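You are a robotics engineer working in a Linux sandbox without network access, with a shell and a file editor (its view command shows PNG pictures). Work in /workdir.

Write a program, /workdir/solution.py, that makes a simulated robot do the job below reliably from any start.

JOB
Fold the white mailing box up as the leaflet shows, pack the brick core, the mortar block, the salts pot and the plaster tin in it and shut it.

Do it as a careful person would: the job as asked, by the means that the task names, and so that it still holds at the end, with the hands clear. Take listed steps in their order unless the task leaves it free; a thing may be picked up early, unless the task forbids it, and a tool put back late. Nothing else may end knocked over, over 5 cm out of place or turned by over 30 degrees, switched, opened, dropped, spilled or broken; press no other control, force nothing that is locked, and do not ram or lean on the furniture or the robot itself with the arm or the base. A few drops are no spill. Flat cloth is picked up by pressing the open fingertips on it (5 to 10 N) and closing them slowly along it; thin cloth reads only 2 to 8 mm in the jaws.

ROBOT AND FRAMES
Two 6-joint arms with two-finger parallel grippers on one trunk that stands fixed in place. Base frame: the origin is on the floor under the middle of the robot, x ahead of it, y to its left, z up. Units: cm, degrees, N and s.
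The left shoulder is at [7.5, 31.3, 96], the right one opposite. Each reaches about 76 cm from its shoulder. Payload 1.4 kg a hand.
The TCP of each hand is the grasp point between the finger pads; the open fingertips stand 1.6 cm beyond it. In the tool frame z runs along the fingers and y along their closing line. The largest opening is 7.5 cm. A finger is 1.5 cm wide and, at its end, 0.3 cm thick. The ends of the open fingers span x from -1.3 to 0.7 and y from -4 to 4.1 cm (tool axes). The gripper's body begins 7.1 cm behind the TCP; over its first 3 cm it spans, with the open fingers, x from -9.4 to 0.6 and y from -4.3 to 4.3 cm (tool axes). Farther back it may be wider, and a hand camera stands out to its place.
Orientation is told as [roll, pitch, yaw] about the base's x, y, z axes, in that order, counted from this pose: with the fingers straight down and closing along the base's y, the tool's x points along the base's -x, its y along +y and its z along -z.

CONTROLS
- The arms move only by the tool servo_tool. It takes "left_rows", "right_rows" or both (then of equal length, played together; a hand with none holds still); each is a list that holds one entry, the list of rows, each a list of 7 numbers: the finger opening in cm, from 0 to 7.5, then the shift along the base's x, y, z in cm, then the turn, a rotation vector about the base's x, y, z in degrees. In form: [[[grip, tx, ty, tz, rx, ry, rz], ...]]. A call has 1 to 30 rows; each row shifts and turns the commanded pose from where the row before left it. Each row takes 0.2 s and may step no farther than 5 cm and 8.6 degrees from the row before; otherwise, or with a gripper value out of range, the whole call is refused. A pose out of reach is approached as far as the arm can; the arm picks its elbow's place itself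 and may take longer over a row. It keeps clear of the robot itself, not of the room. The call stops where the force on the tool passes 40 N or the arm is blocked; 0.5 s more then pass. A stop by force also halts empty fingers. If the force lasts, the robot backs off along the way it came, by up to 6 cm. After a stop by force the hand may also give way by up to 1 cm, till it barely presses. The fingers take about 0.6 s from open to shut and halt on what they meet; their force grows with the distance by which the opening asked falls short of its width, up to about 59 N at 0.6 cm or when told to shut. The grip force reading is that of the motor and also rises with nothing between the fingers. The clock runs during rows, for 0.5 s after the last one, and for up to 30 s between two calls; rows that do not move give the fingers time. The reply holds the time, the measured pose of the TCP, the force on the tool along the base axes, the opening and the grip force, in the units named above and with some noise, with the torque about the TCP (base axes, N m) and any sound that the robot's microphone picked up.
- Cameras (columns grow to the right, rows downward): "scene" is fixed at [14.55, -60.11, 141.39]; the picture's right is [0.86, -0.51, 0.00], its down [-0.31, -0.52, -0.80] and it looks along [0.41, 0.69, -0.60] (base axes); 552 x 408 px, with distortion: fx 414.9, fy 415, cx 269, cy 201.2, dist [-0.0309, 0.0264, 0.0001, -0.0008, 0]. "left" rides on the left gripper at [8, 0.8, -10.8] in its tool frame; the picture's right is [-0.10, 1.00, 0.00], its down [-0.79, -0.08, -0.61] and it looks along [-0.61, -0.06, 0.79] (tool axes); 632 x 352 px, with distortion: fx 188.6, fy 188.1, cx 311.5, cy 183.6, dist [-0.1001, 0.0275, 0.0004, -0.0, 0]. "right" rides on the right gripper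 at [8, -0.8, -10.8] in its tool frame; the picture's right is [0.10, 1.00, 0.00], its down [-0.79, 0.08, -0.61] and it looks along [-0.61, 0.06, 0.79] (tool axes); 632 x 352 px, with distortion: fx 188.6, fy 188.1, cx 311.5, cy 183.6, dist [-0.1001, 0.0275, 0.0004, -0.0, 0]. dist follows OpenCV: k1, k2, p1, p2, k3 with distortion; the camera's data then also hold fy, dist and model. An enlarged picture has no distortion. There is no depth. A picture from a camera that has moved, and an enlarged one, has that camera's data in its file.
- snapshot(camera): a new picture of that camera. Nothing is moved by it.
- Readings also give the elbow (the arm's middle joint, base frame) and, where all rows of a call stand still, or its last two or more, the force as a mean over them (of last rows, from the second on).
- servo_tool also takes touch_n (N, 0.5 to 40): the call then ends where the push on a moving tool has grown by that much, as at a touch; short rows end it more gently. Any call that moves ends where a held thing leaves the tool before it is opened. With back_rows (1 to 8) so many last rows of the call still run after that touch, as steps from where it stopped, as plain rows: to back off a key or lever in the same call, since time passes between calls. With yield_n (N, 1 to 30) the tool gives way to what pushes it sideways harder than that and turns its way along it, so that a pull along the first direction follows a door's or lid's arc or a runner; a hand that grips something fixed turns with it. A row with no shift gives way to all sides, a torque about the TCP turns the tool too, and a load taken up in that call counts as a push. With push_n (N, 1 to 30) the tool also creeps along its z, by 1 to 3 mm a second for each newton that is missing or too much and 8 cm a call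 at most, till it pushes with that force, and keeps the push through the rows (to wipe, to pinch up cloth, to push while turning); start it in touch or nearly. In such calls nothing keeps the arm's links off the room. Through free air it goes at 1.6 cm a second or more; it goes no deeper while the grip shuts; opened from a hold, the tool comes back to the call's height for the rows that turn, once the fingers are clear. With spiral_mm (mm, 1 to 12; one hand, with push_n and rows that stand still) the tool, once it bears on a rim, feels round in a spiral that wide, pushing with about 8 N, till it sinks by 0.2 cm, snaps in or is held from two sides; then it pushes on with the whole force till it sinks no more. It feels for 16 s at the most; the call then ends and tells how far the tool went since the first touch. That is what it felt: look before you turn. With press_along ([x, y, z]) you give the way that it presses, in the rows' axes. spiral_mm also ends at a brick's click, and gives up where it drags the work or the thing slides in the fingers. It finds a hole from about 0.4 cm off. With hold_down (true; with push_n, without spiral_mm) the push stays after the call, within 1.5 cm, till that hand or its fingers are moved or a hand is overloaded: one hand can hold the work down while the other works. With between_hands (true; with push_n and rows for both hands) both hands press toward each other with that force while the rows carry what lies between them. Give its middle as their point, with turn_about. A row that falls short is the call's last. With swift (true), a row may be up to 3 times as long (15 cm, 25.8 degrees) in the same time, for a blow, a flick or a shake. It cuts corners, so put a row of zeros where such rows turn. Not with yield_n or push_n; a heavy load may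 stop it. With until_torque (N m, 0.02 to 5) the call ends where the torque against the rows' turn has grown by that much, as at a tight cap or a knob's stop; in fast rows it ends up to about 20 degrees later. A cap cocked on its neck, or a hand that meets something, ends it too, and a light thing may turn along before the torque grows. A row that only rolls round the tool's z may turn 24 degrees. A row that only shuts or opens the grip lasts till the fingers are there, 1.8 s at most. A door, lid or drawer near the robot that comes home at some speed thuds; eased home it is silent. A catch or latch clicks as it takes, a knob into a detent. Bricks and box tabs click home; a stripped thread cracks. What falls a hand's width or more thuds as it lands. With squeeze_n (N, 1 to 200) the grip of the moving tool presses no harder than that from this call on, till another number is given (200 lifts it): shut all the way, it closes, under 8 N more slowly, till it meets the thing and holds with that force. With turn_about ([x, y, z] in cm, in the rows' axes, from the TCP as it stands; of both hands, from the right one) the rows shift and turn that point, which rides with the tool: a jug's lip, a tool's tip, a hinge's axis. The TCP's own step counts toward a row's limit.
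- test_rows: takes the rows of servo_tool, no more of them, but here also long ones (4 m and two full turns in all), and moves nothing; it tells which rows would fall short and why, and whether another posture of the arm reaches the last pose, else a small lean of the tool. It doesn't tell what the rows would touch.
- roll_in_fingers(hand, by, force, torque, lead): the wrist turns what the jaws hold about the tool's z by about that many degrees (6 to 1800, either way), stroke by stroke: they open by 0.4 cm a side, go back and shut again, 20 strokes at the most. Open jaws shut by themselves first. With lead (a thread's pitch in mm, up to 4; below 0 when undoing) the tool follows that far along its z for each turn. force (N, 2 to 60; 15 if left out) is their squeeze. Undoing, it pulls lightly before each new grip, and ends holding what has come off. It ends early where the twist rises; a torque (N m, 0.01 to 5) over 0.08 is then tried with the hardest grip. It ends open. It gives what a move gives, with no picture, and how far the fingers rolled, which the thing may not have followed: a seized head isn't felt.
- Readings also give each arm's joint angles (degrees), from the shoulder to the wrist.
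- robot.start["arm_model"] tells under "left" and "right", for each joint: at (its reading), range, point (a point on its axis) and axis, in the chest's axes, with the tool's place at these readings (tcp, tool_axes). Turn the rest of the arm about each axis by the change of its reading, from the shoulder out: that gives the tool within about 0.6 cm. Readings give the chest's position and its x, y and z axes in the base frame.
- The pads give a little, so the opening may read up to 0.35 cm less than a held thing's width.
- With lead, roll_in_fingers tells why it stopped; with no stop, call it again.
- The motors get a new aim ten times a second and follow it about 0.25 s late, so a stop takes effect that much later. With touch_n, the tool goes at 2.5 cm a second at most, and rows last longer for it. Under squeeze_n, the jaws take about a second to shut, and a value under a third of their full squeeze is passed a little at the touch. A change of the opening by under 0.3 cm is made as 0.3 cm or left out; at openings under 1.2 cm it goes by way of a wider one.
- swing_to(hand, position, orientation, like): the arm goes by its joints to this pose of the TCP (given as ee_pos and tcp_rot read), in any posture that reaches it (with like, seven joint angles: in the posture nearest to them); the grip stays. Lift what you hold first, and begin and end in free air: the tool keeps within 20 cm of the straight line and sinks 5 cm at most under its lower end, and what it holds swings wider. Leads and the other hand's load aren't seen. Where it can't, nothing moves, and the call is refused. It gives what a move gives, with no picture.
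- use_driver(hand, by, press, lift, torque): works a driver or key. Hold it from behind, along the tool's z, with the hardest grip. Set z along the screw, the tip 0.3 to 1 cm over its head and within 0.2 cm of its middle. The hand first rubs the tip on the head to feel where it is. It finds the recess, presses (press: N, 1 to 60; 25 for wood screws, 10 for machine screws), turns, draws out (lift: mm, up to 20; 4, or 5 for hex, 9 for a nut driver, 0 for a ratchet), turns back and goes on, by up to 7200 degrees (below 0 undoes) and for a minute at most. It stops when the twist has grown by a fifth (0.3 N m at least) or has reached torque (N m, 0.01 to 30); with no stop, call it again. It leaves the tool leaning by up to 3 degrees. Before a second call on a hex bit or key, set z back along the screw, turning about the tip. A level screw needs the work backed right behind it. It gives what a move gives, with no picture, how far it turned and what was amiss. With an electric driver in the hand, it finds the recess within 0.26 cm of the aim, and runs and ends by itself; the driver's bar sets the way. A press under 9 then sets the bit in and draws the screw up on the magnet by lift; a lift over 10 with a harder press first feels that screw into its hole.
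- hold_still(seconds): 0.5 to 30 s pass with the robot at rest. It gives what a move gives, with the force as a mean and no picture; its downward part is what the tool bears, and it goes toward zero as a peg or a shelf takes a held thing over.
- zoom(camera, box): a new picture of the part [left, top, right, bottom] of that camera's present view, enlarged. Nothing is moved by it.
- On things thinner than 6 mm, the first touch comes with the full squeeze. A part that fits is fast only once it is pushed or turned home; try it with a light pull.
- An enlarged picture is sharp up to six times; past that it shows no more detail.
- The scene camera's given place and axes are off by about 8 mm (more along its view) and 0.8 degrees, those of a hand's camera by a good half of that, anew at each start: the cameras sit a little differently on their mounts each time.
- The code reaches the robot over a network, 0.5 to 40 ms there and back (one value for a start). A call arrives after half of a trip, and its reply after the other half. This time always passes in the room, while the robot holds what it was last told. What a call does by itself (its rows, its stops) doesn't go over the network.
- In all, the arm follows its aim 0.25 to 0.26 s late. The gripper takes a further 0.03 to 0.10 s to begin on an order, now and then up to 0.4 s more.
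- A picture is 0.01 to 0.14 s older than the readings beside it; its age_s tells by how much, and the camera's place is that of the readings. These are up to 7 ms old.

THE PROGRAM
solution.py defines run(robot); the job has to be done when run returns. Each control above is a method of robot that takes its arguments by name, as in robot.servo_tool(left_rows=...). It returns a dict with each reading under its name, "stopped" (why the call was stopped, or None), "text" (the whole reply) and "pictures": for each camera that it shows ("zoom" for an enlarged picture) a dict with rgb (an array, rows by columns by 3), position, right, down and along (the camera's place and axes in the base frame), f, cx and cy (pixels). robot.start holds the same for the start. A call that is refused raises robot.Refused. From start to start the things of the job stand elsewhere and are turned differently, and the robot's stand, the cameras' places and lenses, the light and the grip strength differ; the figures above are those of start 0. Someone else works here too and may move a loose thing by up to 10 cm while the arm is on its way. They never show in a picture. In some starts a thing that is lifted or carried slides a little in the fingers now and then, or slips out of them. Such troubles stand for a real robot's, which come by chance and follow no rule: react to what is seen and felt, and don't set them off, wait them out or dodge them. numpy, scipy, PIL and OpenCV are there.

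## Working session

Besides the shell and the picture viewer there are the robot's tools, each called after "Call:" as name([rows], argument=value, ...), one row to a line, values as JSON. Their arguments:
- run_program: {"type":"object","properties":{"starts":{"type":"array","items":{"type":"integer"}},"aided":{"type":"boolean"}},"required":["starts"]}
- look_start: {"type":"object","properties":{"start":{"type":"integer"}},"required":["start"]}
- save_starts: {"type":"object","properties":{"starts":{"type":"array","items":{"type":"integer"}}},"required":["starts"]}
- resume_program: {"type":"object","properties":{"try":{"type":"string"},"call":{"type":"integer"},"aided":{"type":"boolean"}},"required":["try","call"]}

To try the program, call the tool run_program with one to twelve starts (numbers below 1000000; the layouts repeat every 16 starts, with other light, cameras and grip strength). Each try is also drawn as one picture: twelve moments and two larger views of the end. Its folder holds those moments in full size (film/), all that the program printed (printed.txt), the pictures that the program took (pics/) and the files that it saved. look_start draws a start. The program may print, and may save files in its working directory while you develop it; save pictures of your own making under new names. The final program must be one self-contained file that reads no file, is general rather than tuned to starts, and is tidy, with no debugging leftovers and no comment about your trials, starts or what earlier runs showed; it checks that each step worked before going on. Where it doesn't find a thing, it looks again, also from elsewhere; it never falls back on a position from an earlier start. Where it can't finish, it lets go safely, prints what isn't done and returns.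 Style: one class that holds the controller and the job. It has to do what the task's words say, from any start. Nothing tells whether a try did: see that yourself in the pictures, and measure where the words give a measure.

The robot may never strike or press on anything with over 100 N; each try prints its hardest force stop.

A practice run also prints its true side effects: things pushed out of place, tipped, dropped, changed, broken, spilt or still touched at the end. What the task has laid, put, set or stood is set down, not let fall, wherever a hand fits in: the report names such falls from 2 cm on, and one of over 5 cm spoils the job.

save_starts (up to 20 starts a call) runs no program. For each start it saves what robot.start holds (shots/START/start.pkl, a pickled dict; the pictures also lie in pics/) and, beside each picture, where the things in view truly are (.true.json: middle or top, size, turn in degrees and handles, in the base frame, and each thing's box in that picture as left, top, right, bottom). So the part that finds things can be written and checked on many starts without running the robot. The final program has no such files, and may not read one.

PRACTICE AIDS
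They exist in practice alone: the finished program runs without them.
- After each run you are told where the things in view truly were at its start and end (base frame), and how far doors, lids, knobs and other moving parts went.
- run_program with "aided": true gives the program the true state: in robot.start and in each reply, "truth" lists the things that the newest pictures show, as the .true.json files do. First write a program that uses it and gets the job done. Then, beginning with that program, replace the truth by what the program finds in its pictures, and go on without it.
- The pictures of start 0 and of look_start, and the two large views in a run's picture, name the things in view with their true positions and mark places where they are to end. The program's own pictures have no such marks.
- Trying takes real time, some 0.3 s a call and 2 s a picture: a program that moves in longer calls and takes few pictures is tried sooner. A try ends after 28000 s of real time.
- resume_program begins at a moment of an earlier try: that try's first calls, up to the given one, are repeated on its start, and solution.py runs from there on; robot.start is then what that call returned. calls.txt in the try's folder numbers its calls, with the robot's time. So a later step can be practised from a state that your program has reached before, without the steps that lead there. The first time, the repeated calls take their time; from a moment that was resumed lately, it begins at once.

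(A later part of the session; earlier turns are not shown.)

```bash
cd /workdir && cat src/a_head.py
```

```text
"""Folds the white mailing box, packs the four samples in it and shuts it.

One model holds the flat-pack box (a tree of hinged panels) and the errors of
both arms and all cameras. It is fitted to the card's outline in the pictures
after every step. Each step is a family of hand paths, from which a search
picks the one that keeps farthest from all limits and obstacles.

Units are cm, degrees and N. On the flat card, u runs across the side walls
and v towards the lid.
"""
import re
from collections import Counter, namedtuple
from contextlib import contextmanager, suppress

import cv2
import numpy as np
from scipy.ndimage import map_coordinates
from scipy.spatial.transform import Rotation

HANDS = ("left", "right")
CAMERAS = ("scene",) + HANDS
OTHER = {"left": "right", "right": "left"}
X, Y, UP = np.eye(3)
NONE = np.zeros(3)
TABLE = 74.0


# ---------------------------------------------------------------- geometry

def vec(*parts):
    return np.stack(np.broadcast_arrays(*parts), -1).astype(float)


def times(amount, direction):
    return np.asarray(amount, float)[..., None] * direction


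def dot(a, b):
    return np.einsum("...i,...i->...", a, b)


def length(v):
    return np.sqrt(dot(v, v))


def unit(v):
    return v / (length(v)[..., None] + 1e-12)


def sin(angle):
    return np.sin(np.radians(angle))


def cos(angle):
    return np.cos(np.radians(angle))


def atan(y, x):
    return np.degrees(np.arctan2(y, x))


def turn(axis, angle=1.0):
    """Rotation matrices for the rotation vectors axis * angle."""
    w = np.radians(times(angle, np.asarray(axis, float)))
    return Rotation.from_rotvec(w.reshape(-1, 3)).as_matrix().reshape(w.shape + (3,))


def rotvec(R):
    w = Rotation.from_matrix(R.reshape(-1, 3, 3)).as_rotvec()
    return np.degrees(w).reshape(R.shape[:-1])


def apply(R, v):
    return np.einsum("...ij,...j->...i", R, v)


def inverse(R):
    return np.swapaxes(R, -1, -2)


def axes(x, y, z):
    return np.stack(np.broadcast_arrays(x, y, z), -1)


# ---------------------------------------------------------------- the arms

DOWN = np.diag([-1.0, 1.0, -1.0])
MOUNT = {"left": np.array([6.0, 30.0, 96.0]), "right": np.array([6.0, -30.0, 96.0])}
SHOULDER, UPPER, FORE, CRANK, WRIST, HAND, OFFSET = 2.0, 26.4, 25.23, 13.77, 7.37, 16.65, 4.4
LOWEST = np.array([-148.0, -88.0, 27.0, -88.0, -88.0, -118.0])
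HIGHEST = np.array([148.0, 118.0, 175.0, 88.0, 88.0, 118.0])
SERVO_GIVE = np.degrees(0.01 / np.array([80, 80, 80, 10, 10, 10]))  # degrees per N cm
LINK_GIVE = np.array([0, 0.0007, 0.0014, 0.004, 0.0055, 0])
FRICTION = np.array([0.3, 0.78, 0.55, 0.45, 0.5, 0.4])  # how far a joint trails its aim
TIP = 1.6
OPEN = 7.5


def arm_links(hand, q):
    """Origins and axes of upper arm, forearm, wrist and tool, and the joints' points and axes."""
    swing, lift, elbow, pitch, yaw, roll = np.moveaxis(q, -1, 0)
    out = vec(cos(swing), sin(swing), 0)
    side = np.cross(UP, out)
    upper, fore, wrist, across = (
        times(sin(a), out) + times(cos(a), UP)
        for a in (lift, lift + elbow - CRANK, lift + elbow + pitch, lift + elbow + pitch - 90))
    at_shoulder = MOUNT[hand] + SHOULDER * out
    at_elbow = at_shoulder + UPPER * upper
    at_wrist = at_elbow + FORE * fore
    at_hand = at_wrist + WRIST * wrist
    z = times(cos(yaw), wrist) + times(sin(yaw), side)
    x = times(-cos(roll), across) + times(sin(roll), np.cross(across, z))
    origins = np.stack([at_shoulder, at_elbow, at_wrist, at_hand + HAND * z + OFFSET * x], -2)
    frames = [axes(a, side, np.cross(a, side)) for a in (upper, fore, wrist)]
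    frames = np.stack(frames + [axes(x, np.cross(z, x), z)], -3)
    points = np.stack([MOUNT[hand] + 0 * out, at_shoulder, at_elbow, at_wrist, at_hand, at_hand], -2)
    return origins, frames, points, np.stack([UP + 0 * out, side, side, side, across, z], -2)


def tool_pose(hand, q):
    origins, frames = arm_links(hand, q)[:2]
    return origins[..., 3, :], frames[..., 3, :, :]


def arm_joints(hand, p, R):
    """Joint angles for a tool pose. Beyond reach, the elbow angle runs past straight."""
    x, z = R[..., 0], R[..., 2]
    at_hand = p - HAND * z - OFFSET * x - MOUNT[hand]
    swing = atan(at_hand[..., 1], at_hand[..., 0])
    out = vec(cos(swing), sin(swing), 0)
    lean = atan(dot(z, out), -z[..., 2])
    yaw = np.degrees(np.arcsin(np.clip(dot(z, np.cross(UP, out)), -1, 1)))
    across = times(cos(lean), out) + times(sin(lean), UP)
    roll = atan(dot(x, np.cross(across, z)), -dot(x, across))
    ahead = dot(at_hand, out) - SHOULDER - WRIST * sin(lean)
    above = at_hand[..., 2] + WRIST * cos(lean)
    span = np.hypot(ahead, above)
    bend = np.degrees(np.arccos(np.clip((span ** 2 - UPPER ** 2 - FORE ** 2) / (2 * UPPER * FORE), -1, 1)))
    lift = atan(ahead, above) - atan(FORE * sin(bend), UPPER + FORE * cos(bend))
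    elbow = bend + CRANK - 3 * np.maximum(span - UPPER - FORE, 0)
    return vec(swing, lift, elbow, 180 - lean - lift - elbow, yaw, roll)


def joint_load(hand, q, force):
    """Joint torques with which the fingertips push with this force."""
    origins, frames, points, hinges = arm_links(hand, q)
    tip = origins[..., 3, :] + TIP * frames[..., 3, :, 2]
    return dot(np.cross(hinges, tip[..., None, :] - points), force[..., None, :])


def own_weight(hand, q):
    """Torques that the arm's weight puts on its joints 2 to 5, in about N m."""
    origins, _, points, hinges = arm_links(hand, q)
    ends = np.concatenate([points[..., 1:5, :], origins[..., 3:, :]], -2)
    centres = (ends[..., :-1, :] + ends[..., 1:, :]) / 2
    masses = np.triu(np.tile([0.14, 0.1, 0.08, 0.07], (4, 1)))
    levers = masses @ centres - masses.sum(1)[:, None] * points[..., 1:5, :]
    return dot(np.cross(levers, -UP), hinges[..., 1:5, :])


def trunk_room(points):
    """How far points are from the robot's platform and trunk."""
    x, y, z = np.moveaxis(points, -1, 0)
    beyond = np.array([[x - 16.1, np.maximum(z - 88, 79.5 - z)], [x - 9, np.abs(y) - 9]])
    return (np.hypot(*np.maximum(beyond, 0).swapaxes(0, 1)) + np.minimum(beyond.max(1), 0)).min(0)


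def arm_balls():
    """Balls that fill the arm: link, x, y, z, radius and the way that they move as the jaws open."""
    rods = [(0, (6, 0, 0), (26, 0, 0), 4.6, 4), (1, (1, 0, 6), (26, 0, -1), 3.7, 7),
            (2, (1.7, 0, -2.3), (7.2, 0, 6.6), 3.5, 3), (2, (0, -1.8, 0.4), (0, 1.8, 0.4), 3.4, 2),
            (3, (-4.4, 0, -17), (-4.4, 0, -11), 3.0, 3), (3, (4, 0, -11.5), (9.3, 0, -11.9), 1.9, 3)]
    rods += [(3, (x, -4.8, -8.2), (x, 4.8, -8.2), 1.5, 5) for x in (-8.2, -4.4, -0.6)]
    balls = [(link, *at, r, 0) for link, a, b, r, n in rods for at in np.linspace(a, b, n)]
    slices = [(-5.8, -8.4, 1.2, 4), (-4, -5.4, 0.9, 4), (-2.6, -4.0, 0.62, 4), (-1.4, -3.0, 0.42, 4),
              (-0.3, -2.1, 0.28, 3), (0.6, -1.35, 0.2, 3), (1.45, -0.5, 0.15, 2)]
    balls += [(3, x, jaw * r, z, r, jaw) for z, heel, r, n in slices
              for x in np.linspace(0.65 - r, heel, n) for jaw in (1, -1)]
    return np.array(balls)


BALLS = arm_balls()
LINK, RADIUS = BALLS[:, 0].astype(int), BALLS[:, 4]
FROM_TIP = np.where(LINK == 3, np.minimum(TIP - BALLS[:, 3], 14), 14)
CAMERA_BALLS = (LINK == 3) & (BALLS[:, 1] > 3)
BULK = (RADIUS > 0.8) | (FROM_TIP < 0.5)

# A pose of one hand, the force that it is to push with, its speed in cm a
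# row, the state of the box with the panels that the fingers may touch, a
# direction in which it doesn't matter where the fingertips come to lie, and
# whether the pose stays where it is if the box is moved.
Way = namedtuple("Way", "p R gap force step box touch loose fixed", defaults=(0.0, NONE, 3.0, None, (), NONE, False))
MOST_LAG = 9.3  # a hand that trails its command by more counts as blocked
FIRM = 32.0  # a force reading that keeps well under the one at which the robot stops
GENTLE, FULL = 15, 200  # limits to the jaws' squeeze


# ---------------------------------------------------------------- the box

HALF = 0.14  # of the card's thickness
Panel = namedtuple("Panel", "parent hinge outward outline")


def box_panels():
    def whole(half):
        return half + [(-u, v) for u, v in half[::-1]]

    panels = {
        "base": Panel(None, (0, 0), (0, 1), whole([(10.15, -7.67), (10.15, 7.67)])),
        "front": Panel("base", (0, -7.67), (0, -1), whole([(10.25, -13.15), (10.25, -7.67)])),
        "top": Panel("front", (0, -13.15), (0, -1), whole([(9.83, -13.78), (9.85, -13.15)])),
        "inner": Panel("top", (0, -13.78), (0, -1), whole(
            [(3.85, -19.1), (4.1, -19.4), (7.1, -19.4), (7.35, -19.1), (9.55, -19.1), (9.83, -13.78)])),
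        "back": Panel("base", (0, 7.67), (0, 1), whole([(10.15, 7.67), (10.15, 13.17)])),
        "lid": Panel("back", (0, 13.17), (0, 1), whole([(9.77, 13.17), (9.77, 27.46)])),
        "flap": Panel("lid", (0, 27.46), (0, 1), whole([(9.2, 27.46), (8.05, 32.25)])),
    }
    for tag, s in (("+", 1), ("-", -1)):
        wall = [(10.15, -7.4), (15.62, -7.4), (15.62, 7.3), (10.15, 7.3)]
        ear = [(10.5, 7.3), (15.41, 7.3), (15.41, 11.3), (14.42, 13.3), (10.5, 13.3)]
        wing = [(9.77, 13.8), (10.6, 14), (11.5, 14.55), (12.5, 15.65), (13.5, 17.15),
                (14.35, 18.95), (14.35, 25.05), (9.77, 26.85)]
        panels["side" + tag] = Panel("base", (10.15 * s, 0), (s, 0), [(u * s, v) for u, v in wall])
        panels["wing" + tag] = Panel("lid", (9.77 * s, 22), (s, 0), [(u * s, v) for u, v in wing])
        for end, t in (("front", -1), ("back", 1)):
            panels[end + " ear" + tag] = Panel("side" + tag, (12.95 * s, 7.3 * t), (0, t),
                                               [(u * s, v * t) for u, v in ear])
    return panels


PANELS = box_panels()
NAMES = list(PANELS)
CARD = range(len(NAMES))
# The state of the box: x, y, z, two small tilts, its heading and then each crease's angle.
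POSE = [0, 1, 5]
CREASE = {name: 6 + k for k, name in enumerate(NAMES)}
EARS = {side: [name for name in NAMES if PANELS[name].parent == side] for side in ("side+", "side-")}
LOCKED = {"front": 90, "top": 84, "inner": 96, "side+": 90, "side-": 90, "front ear+": 90, "front ear-": 90}  # by the tabs


def box_frames(box):
    """Axes and origin of each panel: they map a point of the flat card into the room."""
    placed = {None: (turn(UP, box[5]) @ turn([box[3], box[4], 0]), box[:3])}
    for name, panel in PANELS.items():
        R, origin = placed[panel.parent]
        hinge = np.array([*panel.hinge, 0])
        fold = turn(np.cross([*panel.outward, 0], UP), box[CREASE[name]])
        placed[name] = R @ fold, origin + R @ (hinge - fold @ hinge)
    return np.array([placed[n][0] for n in NAMES]), np.array([placed[n][1] for n in NAMES])


def card_tables():
    """Points along all edges and creases, a map of the flat card, and which crease moves which panel."""
    points, outward, owner = [], [], []
    chart = np.full((600, 400), -1, np.int16)
    for k, panel in enumerate(PANELS.values()):
        corners = np.array(panel.outline)
        cv2.fillPoly(chart, [np.int32(np.round((corners + (20, 24)) * 10))], k)
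        for a, b in zip(corners, np.roll(corners, -1, 0)):
            if panel.parent and ((a + b) / 2 - panel.hinge) @ panel.outward < 0.01:
                continue
            normal = unit(np.cross([*(b - a), 0], UP))
            normal *= np.sign(normal[:2] @ (a + b - 2 * corners.mean(0)))
            count = int(length(b - a) / 0.45)
            for i in range(count):
                points.append([*(a + (b - a) * (i + 0.5) / count), 0])
                outward.append(normal)
                owner.append(k)
    moves = np.eye(len(NAMES), dtype=bool)
    for k, name in enumerate(NAMES):
        if PANELS[name].parent:
            moves[k] |= moves[NAMES.index(PANELS[name].parent)]
    return np.array(points), np.array(outward), np.array(owner), chart, moves


def panel_at(points):
    """The panel under each point of the flat card, or -1."""
    at = np.clip((points[..., :2] + (20.05, 24.05)) * 10, 0, (399, 599)).astype(int)
    return CHART[at[..., 1], at[..., 0]]


def edges_of(box):
    """Points on all edges of the box in this state."""
    R, origin = box_frames(box)
    return apply(R[EDGE_OWNER], EDGE_POINTS) + origin[EDGE_OWNER]


EDGE_POINTS, EDGE_OUTWARD, EDGE_OWNER, CHART, MOVES = card_tables()
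FLUTED = np.abs(EDGE_OUTWARD[:, 0]) > 0.4  # edges that are cut across the flutes look brown
FLUTED &= panel_at(EDGE_POINTS + 0.3 * EDGE_OUTWARD) < 0
BOUNDS = {k: (np.array([*np.min(PANELS[NAMES[k]].outline, 0), -HALF]),
              np.array([*np.max(PANELS[NAMES[k]].outline, 0), HALF])) for k in CARD}

# The samples' widths and heights, and places for them on the box's floor.
SIZES = {"brick core": (4.4, 2.9), "mortar block": (4.0, 2.8), "salts pot": (4.4, 3.0), "plaster tin": (5.2, 2.6)}
SQUARE = ("mortar block",)
# Their tops' brightness, red over blue and lack of green, as logarithms against the table's.
COLOURS = {"brick core": (0.1, 0.59, 0.17), "mortar block": (0.65, -0.14, -0.08),
           "salts pot": (0.35, -0.8, 0.06), "plaster tin": (0.8, -0.29, -0.02)}
LEAFLET = 15.2, 21.2, 26.2  # a top corner of it: behind, beside and above the middle of its foot
SPOTS = np.array([(-5.8, 3.0), (-2.2, -1.8), (2.2, 3.0), (5.8, -1.8)])

# The estimated state. Of an arm: joint offsets, its mount, the sag of its links, its camera's mount.
ARM = {"left": slice(0, 22), "right": slice(22, 44)}
SCENE, BOX = slice(44, 50), slice(50, 56 + len(NAMES))
ARM_MEAN = [0] * 10 + [-0.6, 0] + [0.06, 0.2, 0.6, 0.9] + [0] * 6
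ARM_SPREAD = [2.5] * 6 + [0.5] * 6 + [0.15, 0.25, 0.6, 0.6] + [0.35] * 3 + [0.5] * 3


# ---------------------------------------------------------------- cameras

COARSE = 4  # pixels to a ray

# Points on the card's edges, the way off the card and cm a pixel there, their panels, whether the
# tint rises and whether it falls along that way, and how far before and behind the point it does.
Outline = namedtuple("Outline", "points away size owner rise fall half")

# A state, its covariance and, by panel, how many points of the outline were and weren't found where it puts them.
Belief = namedtuple("Belief", "state spread hits misses")


def project(picture, position, R, points):
    """Pixels of points for a camera at this pose. Points far off its axis get a pixel outside."""
    local = (points - position) @ R
    ahead = local[..., 2] > 0.42 * length(local)
    depth = np.where(ahead, local[..., 2], 1e3)
    x, y = local[..., 0] / depth, local[..., 1] / depth
    k1, k2, p1, p2, k3 = picture.get("dist", np.zeros(5))
    r2 = x * x + y * y
    scale = 1 + r2 * (k1 + r2 * (k2 + r2 * k3))
    column = picture["cx"] + picture["f"] * (x * scale + 2 * p1 * x * y + p2 * (r2 + 2 * x * x))
    row = picture["cy"] + picture.get("fy", picture["f"]) * (y * scale + p1 * (r2 + 2 * y * y) + 2 * p2 * x * y)
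    return np.where(ahead[..., None], vec(column, row), -1e4)


def sample(image, pixels):
    return map_coordinates(image, [pixels[..., 1], pixels[..., 0]], order=1, cval=np.nan)


def sample_all(image, pixels):
    return np.stack([sample(image[..., i], pixels) for i in range(3)], -1)


def stated_pose(picture):
    R = axes(picture["right"], picture["down"], picture["along"])
    return np.asarray(picture["position"], float), Rotation.from_matrix(R).as_matrix()


def shake(picture):
    """How far a camera may be off the model in one picture: more on an arm that pushes or is stretched out."""
    stretched = max(40 - picture["joints"][picture["camera"]][2], 0) if picture["camera"] in HANDS else 0
    return (picture["shake"] + stretched) * np.array([0.07] * 3 + [0.15] * 3)


def cast(frames, eye, rays, panels=CARD):
    """How far each ray goes till it meets one of these panels."""
    nearest = np.full(rays.shape[:-1], np.inf)
    for k in panels:
        start, along = (eye - frames[1][k]) @ frames[0][k], rays @ frames[0][k]
        far = -start[2] / (along[..., 2] + 1e-12)
        hit = (panel_at(start + times(far, along)) == k) & (far > 0) & (far < nearest)
        nearest[hit] = far[hit]
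    return nearest


def landing(eye, rays):
    """Where rays meet the plane of the table."""
    return eye + times((eye[2] - TABLE) / np.maximum(-rays[..., 2], 1e-3), rays)


def grid(*spans):
    """All points with these coordinates."""
    return vec(*np.meshgrid(*spans)).reshape(-1, len(spans))


def moved_by(name):
    return MOVES[:, NAMES.index(name)]


def amiss(belief, panels, share):
    """Whether too much of these panels' outline isn't where a belief puts it."""
    return belief.misses[panels].sum() > max(8, share * belief.hits[panels].sum())


def unease(slack):
    """Below 1 while there is room to spare, and rising steeply when there is none."""
    short = np.minimum(slack, 0)
    return np.exp(-np.maximum(slack, 0)) - short + short ** 2 / 2


def slid(box, shift, angle):
    """The rotation and the offset that take points along as the box is shifted and turned on the table."""
    R = turn(UP, angle)
    return R, box[:3] + shift - apply(R, box[:3])


# A way to do a step: its cost, its hands with their families and settings, and how the box is slid first.
Plan = namedtuple("Plan", "cost roles settings slide")


class Setback(Exception):
    """A step went wrong in a way that a new look and a new try may mend."""


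class Unfinished(Exception):
    """The job can't be finished."""
```

```bash
cd /workdir && cat src/c_see.py; cat src/z_dev.py; cat ed.py; cat mk.sh
```

```text
    # ------------------------------------------------------------ seeing

    def photograph(self, camera, close=False):
        """A new picture with the arms' readings at that time. A close one of the scene shows only the box."""
        if close and camera == "scene":
            whole = dict(self.robot.start["pictures"]["scene"], camera=camera)
            points = edges_of(self.box)[::4, None] + 4 * np.vstack([np.eye(3), -np.eye(3)])
            pixels = project(whole, *self.camera_pose(whole), points).reshape(-1, 2)
            corners = np.clip([pixels.min(0), pixels.max(0)], 0, whole["rgb"].shape[1::-1])
            picture = self.call("zoom", camera=camera, box=corners.astype(int).ravel().tolist())["pictures"]["zoom"]
        else:
            picture = self.call("snapshot", camera=camera)["pictures"][camera]
        picture = dict(picture, camera=camera, joints={hand: self.read_joints(hand) for hand in HANDS},
                       gaps={hand: self.reading[hand + "_finger_gap"] for hand in HANDS}, shake=0.3)
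        if camera in HANDS:
            (eye, view), (at, axis) = stated_pose(picture), self.camera_mount[camera]
            R = view @ axis.T
            q = arm_joints(camera, eye - R @ at, R)
            picture["joints"][camera] = q - LINK_GIVE * joint_load(camera, q, self.now[camera].force)
            picture["shake"] = 1 + length(self.now[camera].force) / 5
        return self.develop(picture)

    def develop(self, picture):
        """Add the colours against the table's, and a tint: 0 on white card in light or shade, 1 on what is brown."""
        height, width = picture["rgb"].shape[:2]
        lens = np.array([[picture["f"], 0, picture["cx"]], [0, picture.get("fy", picture["f"]), picture["cy"]], [0, 0, 1]])
        pixels = vec(*np.meshgrid(np.arange(0, width, COARSE), np.arange(0, height, COARSE))) + (COARSE - 1) / 2
        rays = cv2.undistortPoints(pixels.reshape(-1, 1, 2), lens, np.array(picture.get("dist", np.zeros(5)), float))
        rays = unit(vec(*rays[:, 0].T, 1))
        eye, view = self.camera_pose(picture)
        hidden = self.behind_arms(picture, eye, rays @ view.T).reshape(pixels.shape[:2])
        rgb = cv2.GaussianBlur(picture["rgb"].astype(np.float32), (0, 0), 0.8)
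        rgb[hidden.repeat(COARSE, 0).repeat(COARSE, 1)[:height, :width]] = np.nan
        colour = np.log(rgb + 3) @ np.array([[1 / 3, 1, 1], [1 / 3, 0, -2], [1 / 3, -1, 1]], np.float32)
        bare = (np.abs(landing(eye, rays @ view.T)[:, :2] - (52, 0)) < (24, 52)).all(1)
        table = sample_all(colour, pixels.reshape(-1, 2)[bare & np.isinf(cast(box_frames(self.box), eye, rays @ view.T))])
        table = table[np.isfinite(table[:, 0])]
        if picture["camera"] not in self.table_hue and len(table) > 500:
            warm = table[:, 1] > np.percentile(table[:, 1], 75) - 0.1
            self.table_hue[picture["camera"]] = np.median(table[warm, 1:], 0)
        hue = self.table_hue.get(picture["camera"], np.array([np.nan] * 2))
        colour -= (np.median(np.append(table[length(table[:, 1:] - hue) < 0.06, 0], 4.5)), *hue)
        colour[rgb[..., 2] > 245, 1:] = -0.29, -0.02  # what is overexposed counts as white
        tint = np.clip((colour[..., 1] + 0.24) / 0.14, 0, 1)
        return dict(picture, colour=colour, tint=tint, rays=rays, ray_tint=sample(tint, pixels).ravel())

    def camera_pose(self, picture, state=None):
        state = self.state if state is None else state
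        camera = picture["camera"]
        if camera == "scene":
            eye, view = stated_pose(picture)
            return eye + state[..., SCENE][..., :3], turn(state[..., SCENE][..., 3:]) @ view
        errors = state[..., ARM[camera]]
        p, R = self.true_pose(camera, picture["joints"][camera], errors)
        at, axis = self.camera_mount[camera]
        return p + apply(R, at + errors[..., 16:19]), R @ turn(errors[..., 19:22]) @ axis

    def behind_arms(self, picture, eye, rays):
        """Which rays pass through or close by an arm."""
        hidden = np.zeros(rays.shape[:-1], bool)
        for hand in HANDS:
            balls = self.balls(self.true_links(hand, picture["joints"][hand]), picture["gaps"][hand]) - eye
            own = hand == picture["camera"]
            shown = (LINK == 3) & ~CAMERA_BALLS & (FROM_TIP < 12) if own else LINK >= 0
            radius = RADIUS[shown] + (0.7 if own else 1.0 + 0.06 * FROM_TIP[shown])
            along = np.maximum(rays @ balls[shown].T, 0)
            hidden |= (dot(balls[shown], balls[shown]) - along ** 2 < radius ** 2).any(-1)
        return hidden

    def on_bare_table(self, eye, rays):
        """Which rays would meet nothing but the table if the box weren't there."""
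        spots = landing(eye, rays)
        return ((spots[..., 0] > self.nearest - 7) & (np.abs(spots[..., 1]) < 55)
                & ((spots - self.leaflet[1]) @ self.leaflet[0][:, 0] < -1))

    def outline(self, picture, eye, view, frames, which=slice(None)):
        """Where the picture should show the card against the table, or a brown cut edge."""
        owner = EDGE_OWNER[which]
        points = apply(frames[0][owner], EDGE_POINTS[which]) + frames[1][owner]
        outward, normal, sight = apply(frames[0][owner], EDGE_OUTWARD[which]), frames[0][owner, :, 2], unit(points - eye)
        away = unit(np.cross(np.cross(outward, normal), sight))
        away *= np.where(dot(away, outward) < 0, -1, 1)[:, None]
        pixels = project(picture, eye, view, points)
        size = 0.05 / (length(project(picture, eye, view, points + 0.05 * away) - pixels) + 1e-9)
        far = cast(frames, eye, unit(points + times(np.outer((0, -1, 1), 2 * size + 0.25), away) - eye))
        (inside, outside), bare = np.isfinite(far[1:]), self.on_bare_table(eye, sight)
        brown = FLUTED[which] & (dot(outward, sight) < -0.3)
        rise, fall = inside & (brown | bare & ~outside), outside & (brown | bare & ~inside)
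        half = HALF * np.abs(dot(away, normal))
        half = np.where(rise & fall, np.maximum(half, 0.8 * size), np.where(brown, half, -half))
        keep = (rise | fall) & (far[0] > length(points - eye) - 0.1) & (size < 0.6)
        keep &= np.isfinite(sample(picture["tint"], pixels))
        return Outline(*(part[keep] for part in (points, away, size, owner, rise * 1.0, fall * 1.0, half)))

    @staticmethod
    def contrast(picture, eye, view, edge, marks, span):
        """How clearly the tint changes as the outline says, at these distances from it."""
        at = marks + np.stack([-edge.half - span, -edge.half + span, edge.half - span, edge.half + span])[..., None]
        tint = sample(picture["tint"], project(picture, eye, view, edge.points[:, None] + times(at, edge.away[:, None])))
        rise, fall = np.array([edge.rise, edge.fall])[..., None] / (edge.rise + edge.fall)[:, None]
        return np.nan_to_num(rise * (tint[1] - tint[0]) + fall * (tint[2] - tint[3]))

    def edge_rows(self, picture, state, jolt, shrink):
        """Find the outline near where the state puts it: offsets, their slopes in the state, reach, panels."""
        steps = np.vstack([state, state + 1e-3 * np.eye(len(state))[:BOX.start]])
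        eyes, views = self.camera_pose(picture, steps)
        spins = np.vstack([np.radians(rotvec(views[1:] @ views[0].T)) / 1e-3, np.zeros((3, 3)), np.radians(np.eye(3))])
        shifts = np.vstack([(eyes[1:] - eyes[0]) / 1e-3, np.eye(3), np.zeros((3, 3))])
        eye, view = eyes[0] + jolt[:3], turn(jolt[3:]) @ views[0]
        frames = box_frames(state[BOX])
        points, away, size, owner, *_ = edge = self.outline(picture, eye, view, frames)
        by_camera = -(away @ shifts.T + np.cross(points - eye, away) @ spins.T)
        hinges = apply(frames[0], np.array([[*p.hinge, 0] for p in PANELS.values()])) + frames[1]
        folds = apply(frames[0], np.cross([[*p.outward, 0] for p in PANELS.values()], UP))
        whole = turn(UP, state[BOX][5])
        by_pose = np.radians(np.cross(points - state[BOX][:3], away) @ whole)
        by_crease = np.radians(dot(np.cross(folds, points[:, None] - hinges), away[:, None])) * MOVES[owner]
        slopes = np.hstack([by_camera[:, :-6], away, by_pose, by_crease, by_camera[:, -6:]])
        doubt = np.sqrt(dot(slopes[:, :-6] @ self.spread, slopes[:, :-6]) + slopes[:, -6:] ** 2 @ shake(picture) ** 2) / size
        reach = np.maximum(np.minimum(2.5 * doubt, 36) * shrink, 3)
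        marks = np.linspace(-1, 1, 49) * (reach * size)[:, None]
        contrast = self.contrast(picture, eye, view, edge, marks, np.maximum(0.8, reach / 20) * size)
        best = (contrast * np.exp(-0.5 * np.linspace(-1, 1, 49) ** 2)).argmax(1)
        rows = np.arange(len(best))
        found = (contrast[rows, best] > 0.18) & (best > 0) & (best < 48)
        return marks[rows, best], slopes, reach, size, found, owner

    def fit(self, pictures):
        """Refine the whole state on the card's outline."""
        count = len(self.state)
        size_all = count + 6 * len(pictures)
        prior = np.zeros((size_all, size_all))
        prior[:count, :count] = np.linalg.inv(self.spread)
        prior[count:, count:] = np.diag(np.concatenate([shake(picture) for picture in pictures]) ** -2.0)
        change = np.zeros(size_all)
        for shrink in (1, 1, 0.7, 0.5, 0.35, 0.25, 0.15, 0.1, 0, 0):
            parts = []
            for i, picture in enumerate(pictures):
                own = slice(count + 6 * i, count + 6 * i + 6)
                offset, slopes, *rest = self.edge_rows(picture, self.state + change[:count], change[own], shrink)
                wide = np.zeros((len(offset), size_all))
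                wide[:, :count], wide[:, own] = slopes[:, :count], slopes[:, count:]
                parts.append((offset, wide, *rest))
            offset, slopes, reach, size, found, owner = (np.concatenate(part) for part in zip(*parts))
            noise = np.hypot(reach * size / 5, 0.05)
            step = np.zeros(size_all)
            for _ in range(5):
                weight = found / (1 + ((offset - slopes @ step) / noise) ** 2) / (2.5 * noise) ** 2
                known = prior + slopes.T @ (slopes * weight[:, None])
                step = np.linalg.solve(known, slopes.T @ (weight * offset) - prior @ change)
            change += step
        matched = found & (np.abs(offset - slopes @ step) < 1.2 * size + 0.1)
        hits, misses = (np.bincount(owner[which], minlength=len(NAMES)) for which in (matched, ~matched))
        return Belief(self.state + change[:count], np.linalg.inv(known)[:count, :count], hits, misses)

    def match(self, views, pivot, ranges, count):
        """The shift and turn with which some weighted points pick up the most of their pictures' maps."""
        poses = [self.camera_pose(picture) for picture, *_ in views]

        def cost(a):
            R, offset = slid(pivot, vec(a["x"], a["y"], 0), a["turn"])
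            return -sum(np.nan_to_num(sample(image, project(picture, *pose, points @ inverse(R) + offset[:, None])))
                        @ weights for (picture, image, points, weights), pose in zip(views, poses))

        worst, best = self.search(cost, dict(zip(("x", "y", "turn"), ranges)), count, 7, [(0, 0, 0)], 0.02)
        return -worst, vec(best["x"], best["y"], 0), best["turn"]

    def locate(self, pictures, shift, heading, count):
        """Find the box within these bounds of where it was, by the contrast across its silhouette."""
        views, depths = [], np.array([-3, -1, 1, 3]) * (0.25 + shift / 25)
        for picture in pictures:
            edge = self.outline(picture, *self.camera_pose(picture), box_frames(self.box))
            rim = np.flatnonzero((edge.rise > edge.fall) & (edge.size < 0.3))[::5]
            points = edge.points[rim, None] + times(depths, edge.away[rim, None])
            views.append((picture, picture["tint"] - 0.5, points.reshape(-1, 3), np.tile(np.sign(depths), len(rim))))
        score, shift, angle = self.match(views, self.box, [(-shift, shift)] * 2 + [(-heading, heading)], count)
        self.box[POSE] += *shift[:2], angle
        return score

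    def scan(self, pictures, name, angles):
        """How well the pictures agree with each of these angles of a crease, in about square cm."""
        moving = moved_by(name)
        states = [box_frames(self.folded(**{name: angle})) for angle in angles]
        swept = np.concatenate([edges_of(self.folded(**{name: angle}))[moving[EDGE_OWNER]] for angle in angles[::4]])
        middle = (swept.min(0) + swept.max(0)) / 2
        scores = np.zeros(len(angles))
        for picture in pictures:
            eye, view = self.camera_pose(picture)
            rays, tint = picture["rays"] @ view.T, picture["ray_tint"]
            keep = np.isfinite(tint) & (length(np.cross(middle - eye, rays)) < length(swept - middle).max() + 1)
            keep[keep] = np.isinf(cast(states[0], eye, rays[keep], np.flatnonzero(~moving)))
            area = (COARSE * length(middle - eye) / picture["f"]) ** 2 * picture["rays"][:, 2] ** 3
            gain = (area * ((1 - tint) * self.on_bare_table(eye, rays) - tint))[keep]
            for i, frames in enumerate(states):
                scores[i] += gain @ np.isfinite(cast(frames, eye, rays[keep], np.flatnonzero(moving)))
                edge = self.outline(picture, eye, view, frames, FLUTED)
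                clear = self.contrast(picture, eye, view, edge, np.array([-0.15, 0, 0.15]), 1.2 * edge.size).max(1)
                scores[i] += (np.minimum(clear, 0.6) - 0.2) @ (edge.rise * edge.fall) * 2
        return scores

    @staticmethod
    def whiteness(picture):
        bright, warm, _ = np.moveaxis(picture["colour"], -1, 0)
        return np.clip(4 * bright - 1, 0, 1) * np.clip(-10 * warm - 0.5, 0, 1) - 0.5

    def find_card(self, picture):
        """Find the flat card anywhere on the table. Tells whether it was found."""
        points = grid(np.arange(-18, 19, 2.0), np.arange(-22, 36, 2.0), TABLE)
        views = [(picture, self.whiteness(picture), points, np.where(panel_at(points) < 0, -1.0, 1.0))]
        _, shift, heading = max((self.match(views, TABLE * UP, [(25, 65), (-20, 20), (first, first + 60)], 200)
                                 for first in range(-180, 180, 60)), key=lambda found: found[0])
        for index, value, doubt in ((0, shift[0], 1.5), (1, shift[1], 1.5), (5, heading, 3)):
            self.expect(index, value, doubt)
        self.nearest = shift[0] - 8
        fit = self.fit([picture])
        self.note("card", fit.hits.sum(), fit.misses.sum())
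        if fit.hits.sum() < max(120, 2.5 * fit.misses.sum()):
            return False
        self.state, self.spread = fit[:2]
        return True

    def find_leaflet(self, picture):
        """Find the leaflet on its stand behind the card. Tells whether it was found."""
        slope, top = unit(np.array(LEAFLET) * (1, 0, 1)), np.hypot(*LEAFLET[::2])
        plan = grid(np.linspace(-1, 1, 9), np.linspace(-1, 1, 9))
        plan = plan[np.abs(plan).max(1) == 1]
        depths = np.array([-3, -1, -0.4, 0.4, 1, 3])
< truncated lines 228-258 >
...ye, unit(top - eye)) > length(top - eye)
            possible = (self.leaflet_room(top) > 1) & (self.doubled() | (panel_at(self.on_floor(top)) < 0))
            return -sharp * np.minimum(2 * alike, 0.7 + 0.3 * alike) * open_view * possible

        ranges = {"x": middle[0] + np.array([-1, 1]) * reach[0], "y": middle[1] + np.array([-1, 1]) * reach[1],
                  "heading": (-50, 50)}
        seeds = grid(np.arange(*ranges["x"], 1.2), np.arange(*ranges["y"], 1.2), 0)
        best = seeds[cost(dict(zip(ranges, seeds.T)), 0.8).argmin()]
        worst, best = self.search(cost, {**ranges, "x": best[0] + np.array([-2, 2]), "y": best[1] + np.array([-2, 2])}, 200, 6, finest=0.1)
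        self.note("sample", name, picture["camera"], -worst, best)
        if worst > -0.5:
            return False
        self.places[name], self.headings[name] = vec(best["x"], best["y"], TABLE + height / 2), best["heading"]
        return True

    def doubt(self, shift=0.0, heading=0.0, **creases):
        """Admit that the box may have slid, turned or folded."""
        for index, amount in [(0, shift), (1, shift), (5, heading)] + [(CREASE[n], a) for n, a in creases.items()]:
            self.spread[BOX.start + index, BOX.start + index] += amount ** 2

    def expect(self, index, value, doubt):
        """Set one value of the box's state anew, given by its index or its crease's name."""
        i = BOX.start + CREASE.get(index, index)
        self.state[i] = value
        self.spread[i, :] = self.spread[:, i] = 0
        self.spread[i, i] = doubt ** 2

    def interpret(self, pictures, guesses):
        """The belief that explains the pictures best, starting from guesses at some creases, the likeliest first."""
        prior = self.state.copy(), self.spread.copy()

        def consider(angles, doubt, pose=None, moved=False):
            self.state, self.spread = prior[0].copy(), prior[1].copy()
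            for name, angle in angles.items():
                self.expect(name, angle, doubt * (2 if "ear" in name and angle < 0 else 1))
            if pose is not None:
                self.box[POSE] = pose
                self.doubt(0.7, 2)
            if moved:
                self.locate(pictures, 13, 30, 400)
                self.locate(pictures, 2, 6, 150)
            return self.fit(pictures)

        def better(old, new):
            return max(old, new, key=lambda fit: 0.3 * fit.hits.sum() - fit.misses.sum() + 10 * (fit is old))

        best = consider(guesses[0], 3)
        for guess in guesses:
            if any(amiss(best, moved_by(name), 0.3) for name in guess) or "inner" in guess and best.hits[moved_by("inner")].sum() < 25:
                best = better(best, consider(guess, 8))
        for guess in guesses:
            if amiss(best, CARD, 0.6):
                best = better(best, consider(guess, 5, prior[0][BOX][POSE], True))
        for name in NAMES:
            if name in guesses[0] and name != "top" and amiss(best, moved_by(name), 0.5):
                self.state = best.state.copy()
                angles = np.arange(0 if PANELS[name].parent == "base" else -42, 140, 6)
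                found = {other: self.angle(other) for other in guesses[0]}
                found[name] = angles[self.scan(pictures, name, angles).argmax()]
                best = better(best, consider(found, 5, self.box[POSE]))
        self.state, self.spread = prior
        return best

    def look(self, cameras=CAMERAS):
        """Refine the state before a move. If the pictures don't fit, look for the box with all cameras."""
        pictures = [self.photograph(camera, True) for camera in cameras]
        belief, pose = self.fit(pictures), self.box[POSE]
        if amiss(belief, CARD, 0.6):
            pictures += [self.photograph(camera) for camera in CAMERAS if camera not in cameras]
            belief = self.interpret(pictures, [{}])
        self.adopt(belief)
        if (np.abs(self.box[POSE] - pose) > (2, 2, 7)).any():
            raise Setback("the box isn't where it was")

    def adopt(self, belief):
        if not amiss(belief, CARD, 1.5):
            self.state, self.spread = belief[:2]

    def check(self, angles=(), shares=(1, 0.5, 0), others=()):
        """See how far the creases have gone towards these angles. The first of them has to be seen well."""
        angles = dict(angles)
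        if self.clicks >= 2:
            angles, others = {name: angle for name, angle in angles.items() if name not in LOCKED}, ()
            for name, angle in LOCKED.items():
                self.expect(name, angle, 0.7)
        guesses = [{name: share * angle + (1 - share) * self.angle(name) for name, angle in angles.items()}
                   for share in (shares if angles else (0,))] + list(others)
        main = moved_by(next(iter(angles), "base"))
        flat = box_frames(self.box)[0][:, 2, 2] > 0.995
        self.doubt(**{NAMES[k]: 0.5 if flat[k] else 2 for k in CARD[1:] if self.clicks < 2 or NAMES[k] not in LOCKED})
        for attempt in range(4):
            if attempt:
                self.peer(main, attempt)
            self.doubt(0.5, 2)
            belief = self.interpret([self.photograph(camera, True) for camera in CAMERAS], guesses)
            self.adopt(belief)
            self.note("seen", belief, main)
            if belief.hits[main].sum() >= 15 and not amiss(belief, main, 0.6) and not amiss(belief, CARD, 0.7):
                return
        if amiss(belief, CARD, 1.5):
            raise Unfinished("the box can't be made out")

    @contextmanager
    def folding(self, *others, **angles):
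        """After a move, whether it went well or not, check whether some creases have gone to these angles or others."""
        shares = 1, 0.5, 0
        try:
            yield
        except Setback as setback:
            self.note("setback", setback)
            self.let_go()
            shares = shares[::-1]
        self.check(angles, shares, others)



# ================= development harness =================
import os, pickle, time, traceback, sys
np.set_printoptions(precision=2, suppress=True, linewidth=220)
import types
_m = types.ModuleType('solmod'); sys.modules['solmod'] = _m; _m.Way = Way; Way.__module__ = 'solmod'
LIVE = 'runs' in os.getcwd()
def LOG(*a):
    if LIVE:
        with open('log.txt', 'a') as f: print(*a, file=f)
    else: print(*a, flush=True)
def DUMP(name, x):
    if LIVE:
        with open(name, 'ab') as f: pickle.dump(x, f)
def START(): return int(os.getcwd().split('start')[-1].split('_')[0]) if LIVE else int(os.environ.get('START', 0))
PART = {'front wall': 'front', 'wall top': 'top', 'inner wall': 'inner', 'back wall': 'back', 'lid': 'lid', 'lid flap': 'flap'}
for _w, _t in (('right', '+'), ('left', '-')):
    PART.update({_w + ' side': 'side' + _t, _w + ' front ear': 'front ear' + _t, _w + ' back ear': 'back ear' + _t, _w + ' lid wing': 'wing' + _t})
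SHORT = {n: n.replace('front ear', 'fe').replace('back ear', 'be').replace('side', 's').replace('wing', 'w') for n in NAMES}
class Proxy:
    def __init__(s, r, calls=0):
        s.r = r; s.start = r.start; s.Refused = r.Refused; s.calls = calls; s.moves = 0; s.truth = {}; s.age = {}; s.absorb(r.start)
    def absorb(s, rep):
        T = rep.get('truth') or []
        if isinstance(T, dict): T = T['things']
        T = {t['name'].replace('white mailing box ', ''): t for t in T}
        s.age.update({k: s.moves for k in T}); s.truth.update(T)
    def __getattr__(s, n):
        def f(**k):
            s.calls += 1; s.moves += n not in ('snapshot', 'zoom'); rep = getattr(s.r, n)(**k); s.absorb(rep)
            for l in rep.get('text', '').split('\n'):
                if any(w in l.lower() for w in ('sound', 'heard', 'click', 'thud', 'out of reach')): LOG(f'   ## c{s.calls}', l[-100:])
            if rep.get('stopped'): LOG(f'   ## c{s.calls} stopped', rep['stopped'])
            return rep
        return f
    def angles(s): return {PART[k]: t['now'] for k, t in s.truth.items() if k in PART and s.age.get(k) == s.moves}
    def text(s, full=False):
        b = s.truth.get('white mailing box')
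        if not b: return ''
        now = {SHORT[PART[k]]: round(t['now']) for k, t in sorted(s.truth.items()) if k in PART}; now['at'] = '%.1f,%.1f,%.0f/%s' % (*b['centre'][:2], b['yaw'], b['tilt'])
        old = s.__dict__.setdefault('shown', {k: 0 for k in SHORT.values()})
        new = {k: v for k, v in now.items() if full and v or (v != old.get(k) if k == 'at' else abs(v - old.get(k, 0)) > 1)}; old.update(new)
        return ' '.join(f'{k}={v}' for k, v in new.items())
def fmt(x):
    if isinstance(x, Plan): return f'{x.cost:.1f} ' + ' '.join(h[0] + fmt(v) for h, v in x.settings.items()) + (' SLIDE' + fmt(x.slide) if x.slide else '')
    if isinstance(x, dict): return '{' + ' '.join(f'{k}:{fmt(v)}' for k, v in x.items()) + '}'
    return f'{x:.2g}' if isinstance(x, float) and abs(x) < 10 else f'{x:.0f}' if isinstance(x, float) else str(x)
class Done(Exception): pass
class Dev(BoxPacker):
    count = 0
    def note(s, *a):
        if a[0] == 'try': return
        if a[0] == 'seen':
            b, main = a[1:]
            T = s.robot.angles(); box = b.state[BOX]
            names = [n for n, m in zip(NAMES, main) if m and n != 'base'] if not main.all() else []
            wrong = [n for n in T if abs(T[n] - box[CREASE[n]]) > (6 if n not in ('top', 'inner') else 15)]
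            t = s.robot.truth.get('white mailing box')
            pose = ''
            if t and s.robot.age['white mailing box'] == s.robot.moves and abs((box[5] - t['yaw'] + 180) % 360 - 180) > 3: pose = f' YAW OFF {box[5]:.0f}/{t["yaw"]:.0f}'
            LOG(f' c{s.robot.calls} seen {b.hits[main].sum()}-{b.misses[main].sum()} all {b.hits.sum()}-{b.misses.sum()}', *(f'{SHORT[n]}={box[CREASE[n]]:.0f}' for n in names[:3]),
                *(f'WRONG {SHORT[n]}={box[CREASE[n]]:.0f}/{T[n]:.0f}' for n in wrong), pose)
            return
        if a[0] == 'sample':
            t = s.robot.truth.get(a[1])
            a = a[:4] + (f"{a[4]['x']:.1f},{a[4]['y']:.1f},{a[4]['heading']:.0f}",) + ((f"true {t['centre'][0]:.1f},{t['centre'][1]:.1f},{t['yaw']:.0f}",) if t else ())
        LOG(f' c{s.robot.calls}', *map(fmt, a))
    def follow(s, paths, **k):
        super().follow(paths, **k)
        for h in paths:
            if s.now[h].step >= 2 and not s.now[h].force.any() and length(s.miss(h)) < 0.7:
                t = s.robot.text()
                if t: LOG(f"   . c{s.robot.calls} {h[0]} |", t)
                continue
            LOG(f"   . c{s.robot.calls} {h[0]} z{(lambda p, R: p[2] + TIP * R[2, 2] - TABLE)(*s.true_pose(h)):.1f}", *np.round(turn(UP, -s.box[5]) @ s.miss(h), 1), 'F', *np.round(turn(UP, -s.box[5]) @ s.felt(h), 1), *(['g', s.reading[h + '_finger_gap']] if s.now[h].gap or s.held[h] else []), '|', s.robot.text())
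    def send(s, aims, **k):
        try: return super().send(aims, **k)
        finally: s.record()
    def record(s):
        box = s.box.copy()
        for k, t in s.robot.truth.items():
            if k in PART: box[CREASE[PART[k]]] = t['now']
        rec = dict(call=s.robot.calls, box=box, truth=dict(s.robot.truth), hands={})
        for h in HANDS:
            q = s.read_joints(h); F = s.felt(h)
            rec['hands'][h] = (*s.true_pose(h, q - LINK_GIVE * joint_load(h, q, F)), s.reading[h + '_finger_gap'], F, s.now[h].p, s.now[h].R, s.now[h].gap)
        DUMP('rec.pkl', rec)
    def develop(s, p):
        s.__dict__.setdefault('raw', []).append(dict(p, rgb=cv2.imencode('.png', p['rgb'])[1]))
        return super().develop(p)
    def event(s, kind, before, **more):
        DUMP('looks.pkl', dict(kind=kind, call=s.robot.calls, pictures=s.__dict__.pop('raw', []), before=before, state=s.state.copy(), spread=s.spread.copy(), mount=s.camera_mount,
             truth=dict(s.robot.truth), angles=s.robot.angles(), packed=dict(s.packed), places=dict(s.places), leaflet=s.leaflet, nearest=s.nearest, hues=dict(s.table_hue), clicks=s.clicks, **more))
    def interpret(s, pictures, guesses):
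        s.guesses = guesses
        return super().interpret(pictures, guesses)
    def adopt(s, belief):
        before = s.state.copy(), s.spread.copy()
        super().adopt(belief)
        g = s.__dict__.pop('guesses', None)
        if amiss(belief, CARD, 0.6): LOG(f' c{s.robot.calls} POOR FIT {belief.hits.sum()}-{belief.misses.sum()}')
        s.event('look' if g is None else 'check', before, expected=g and g[0], guesses=g, belief=belief[:])
    def find_sample(s, picture, name, *a):
        found = super().find_sample(picture, name, *a)
        if 'raw' in s.__dict__: s.event('things', (s.state.copy(), s.spread.copy()))
        return found
    def mark(s, text):
        LOG(f'== {s.count} {text} call {s.robot.calls} t={s.reading["clock"]:.0f} cpu={time.process_time():.0f}')
    def survey(s):
        if not s.count:
            s.mark('survey'); super().survey(); s.count = 1
    def attempt(s, step, name):
        s.old_truth = s.robot.truth
        if LIVE: pickle.dump((s.robot.calls, {k: v for k, v in s.__dict__.items() if k not in ('robot', 'load', 'raw')}, dict(s.robot.start)), open(f'state{s.count}.pkl', 'wb'))
        if s.count >= CONFIG.get('until', 999) or step == CONFIG.get('before') or s.tries[step, name] >= CONFIG.get('tries', 99): raise Done
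        s.mark(f'{step} {name}' + (f' AGAIN{s.tries[step, name] + 1}' if s.tries[step, name] else ''))
        s.count += 1
        if 'exp' in CONFIG and step == CONFIG['at']:
            G = dict(globals()); exec(open('/workdir/' + CONFIG['exp']).read(), G); G['experiment'](s); raise Done
        super().attempt(step, name)
def run(robot):
    src = CONFIG.get('resume', {}); src = src.get(START()) if isinstance(src, dict) else src
    if src and robot.start.get('clock', 1) > 0.01:
        calls, D, start = pickle.load(open(f'/workdir/runs/{src}.pkl', 'rb'))
        job = Dev.__new__(Dev); job.__dict__.update(D); job.robot = Proxy(robot, calls); job.robot.truth = {**job.old_truth, **job.robot.truth}; job.robot.start = start; job.load = None
    else: job = Dev(Proxy(robot))
    try: job.do_job()
    except Done: LOG('STOPPED BY HARNESS')
    except Exception: LOG(traceback.format_exc()[-700:])
    job.mark('end'); LOG('LEFT', len(job.steps_left()), job.robot.text(True))
def sub(path, old, new, count=1):
    s=open(path).read(); assert old in s, (path, old[:70]); open(path,'w').write(s.replace(old,new,count))
def between(path, a, b, new):
    s=open(path).read(); i=s.index(a); j=s.index(b,i) if b else len(s); open(path,'w').write(s[:i]+new+s[j:])
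H='src/a_head.py'; C='src/b_ctrl.py'; S='src/c_see.py'; W='src/d_ways.py'; J='src/e_job.py'; D='src/z_dev.py'
#!/bin/bash
# usage: mk.sh 'python dict for CONFIG'
cd /workdir; cat src/a_head.py src/b_ctrl.py src/c_see.py src/d_ways.py src/e_job.py > main.py
cat main.py src/z_dev.py > solution.py; echo "CONFIG = ${1:-{\}}" >> solution.py
python3 -m py_compile solution.py
```

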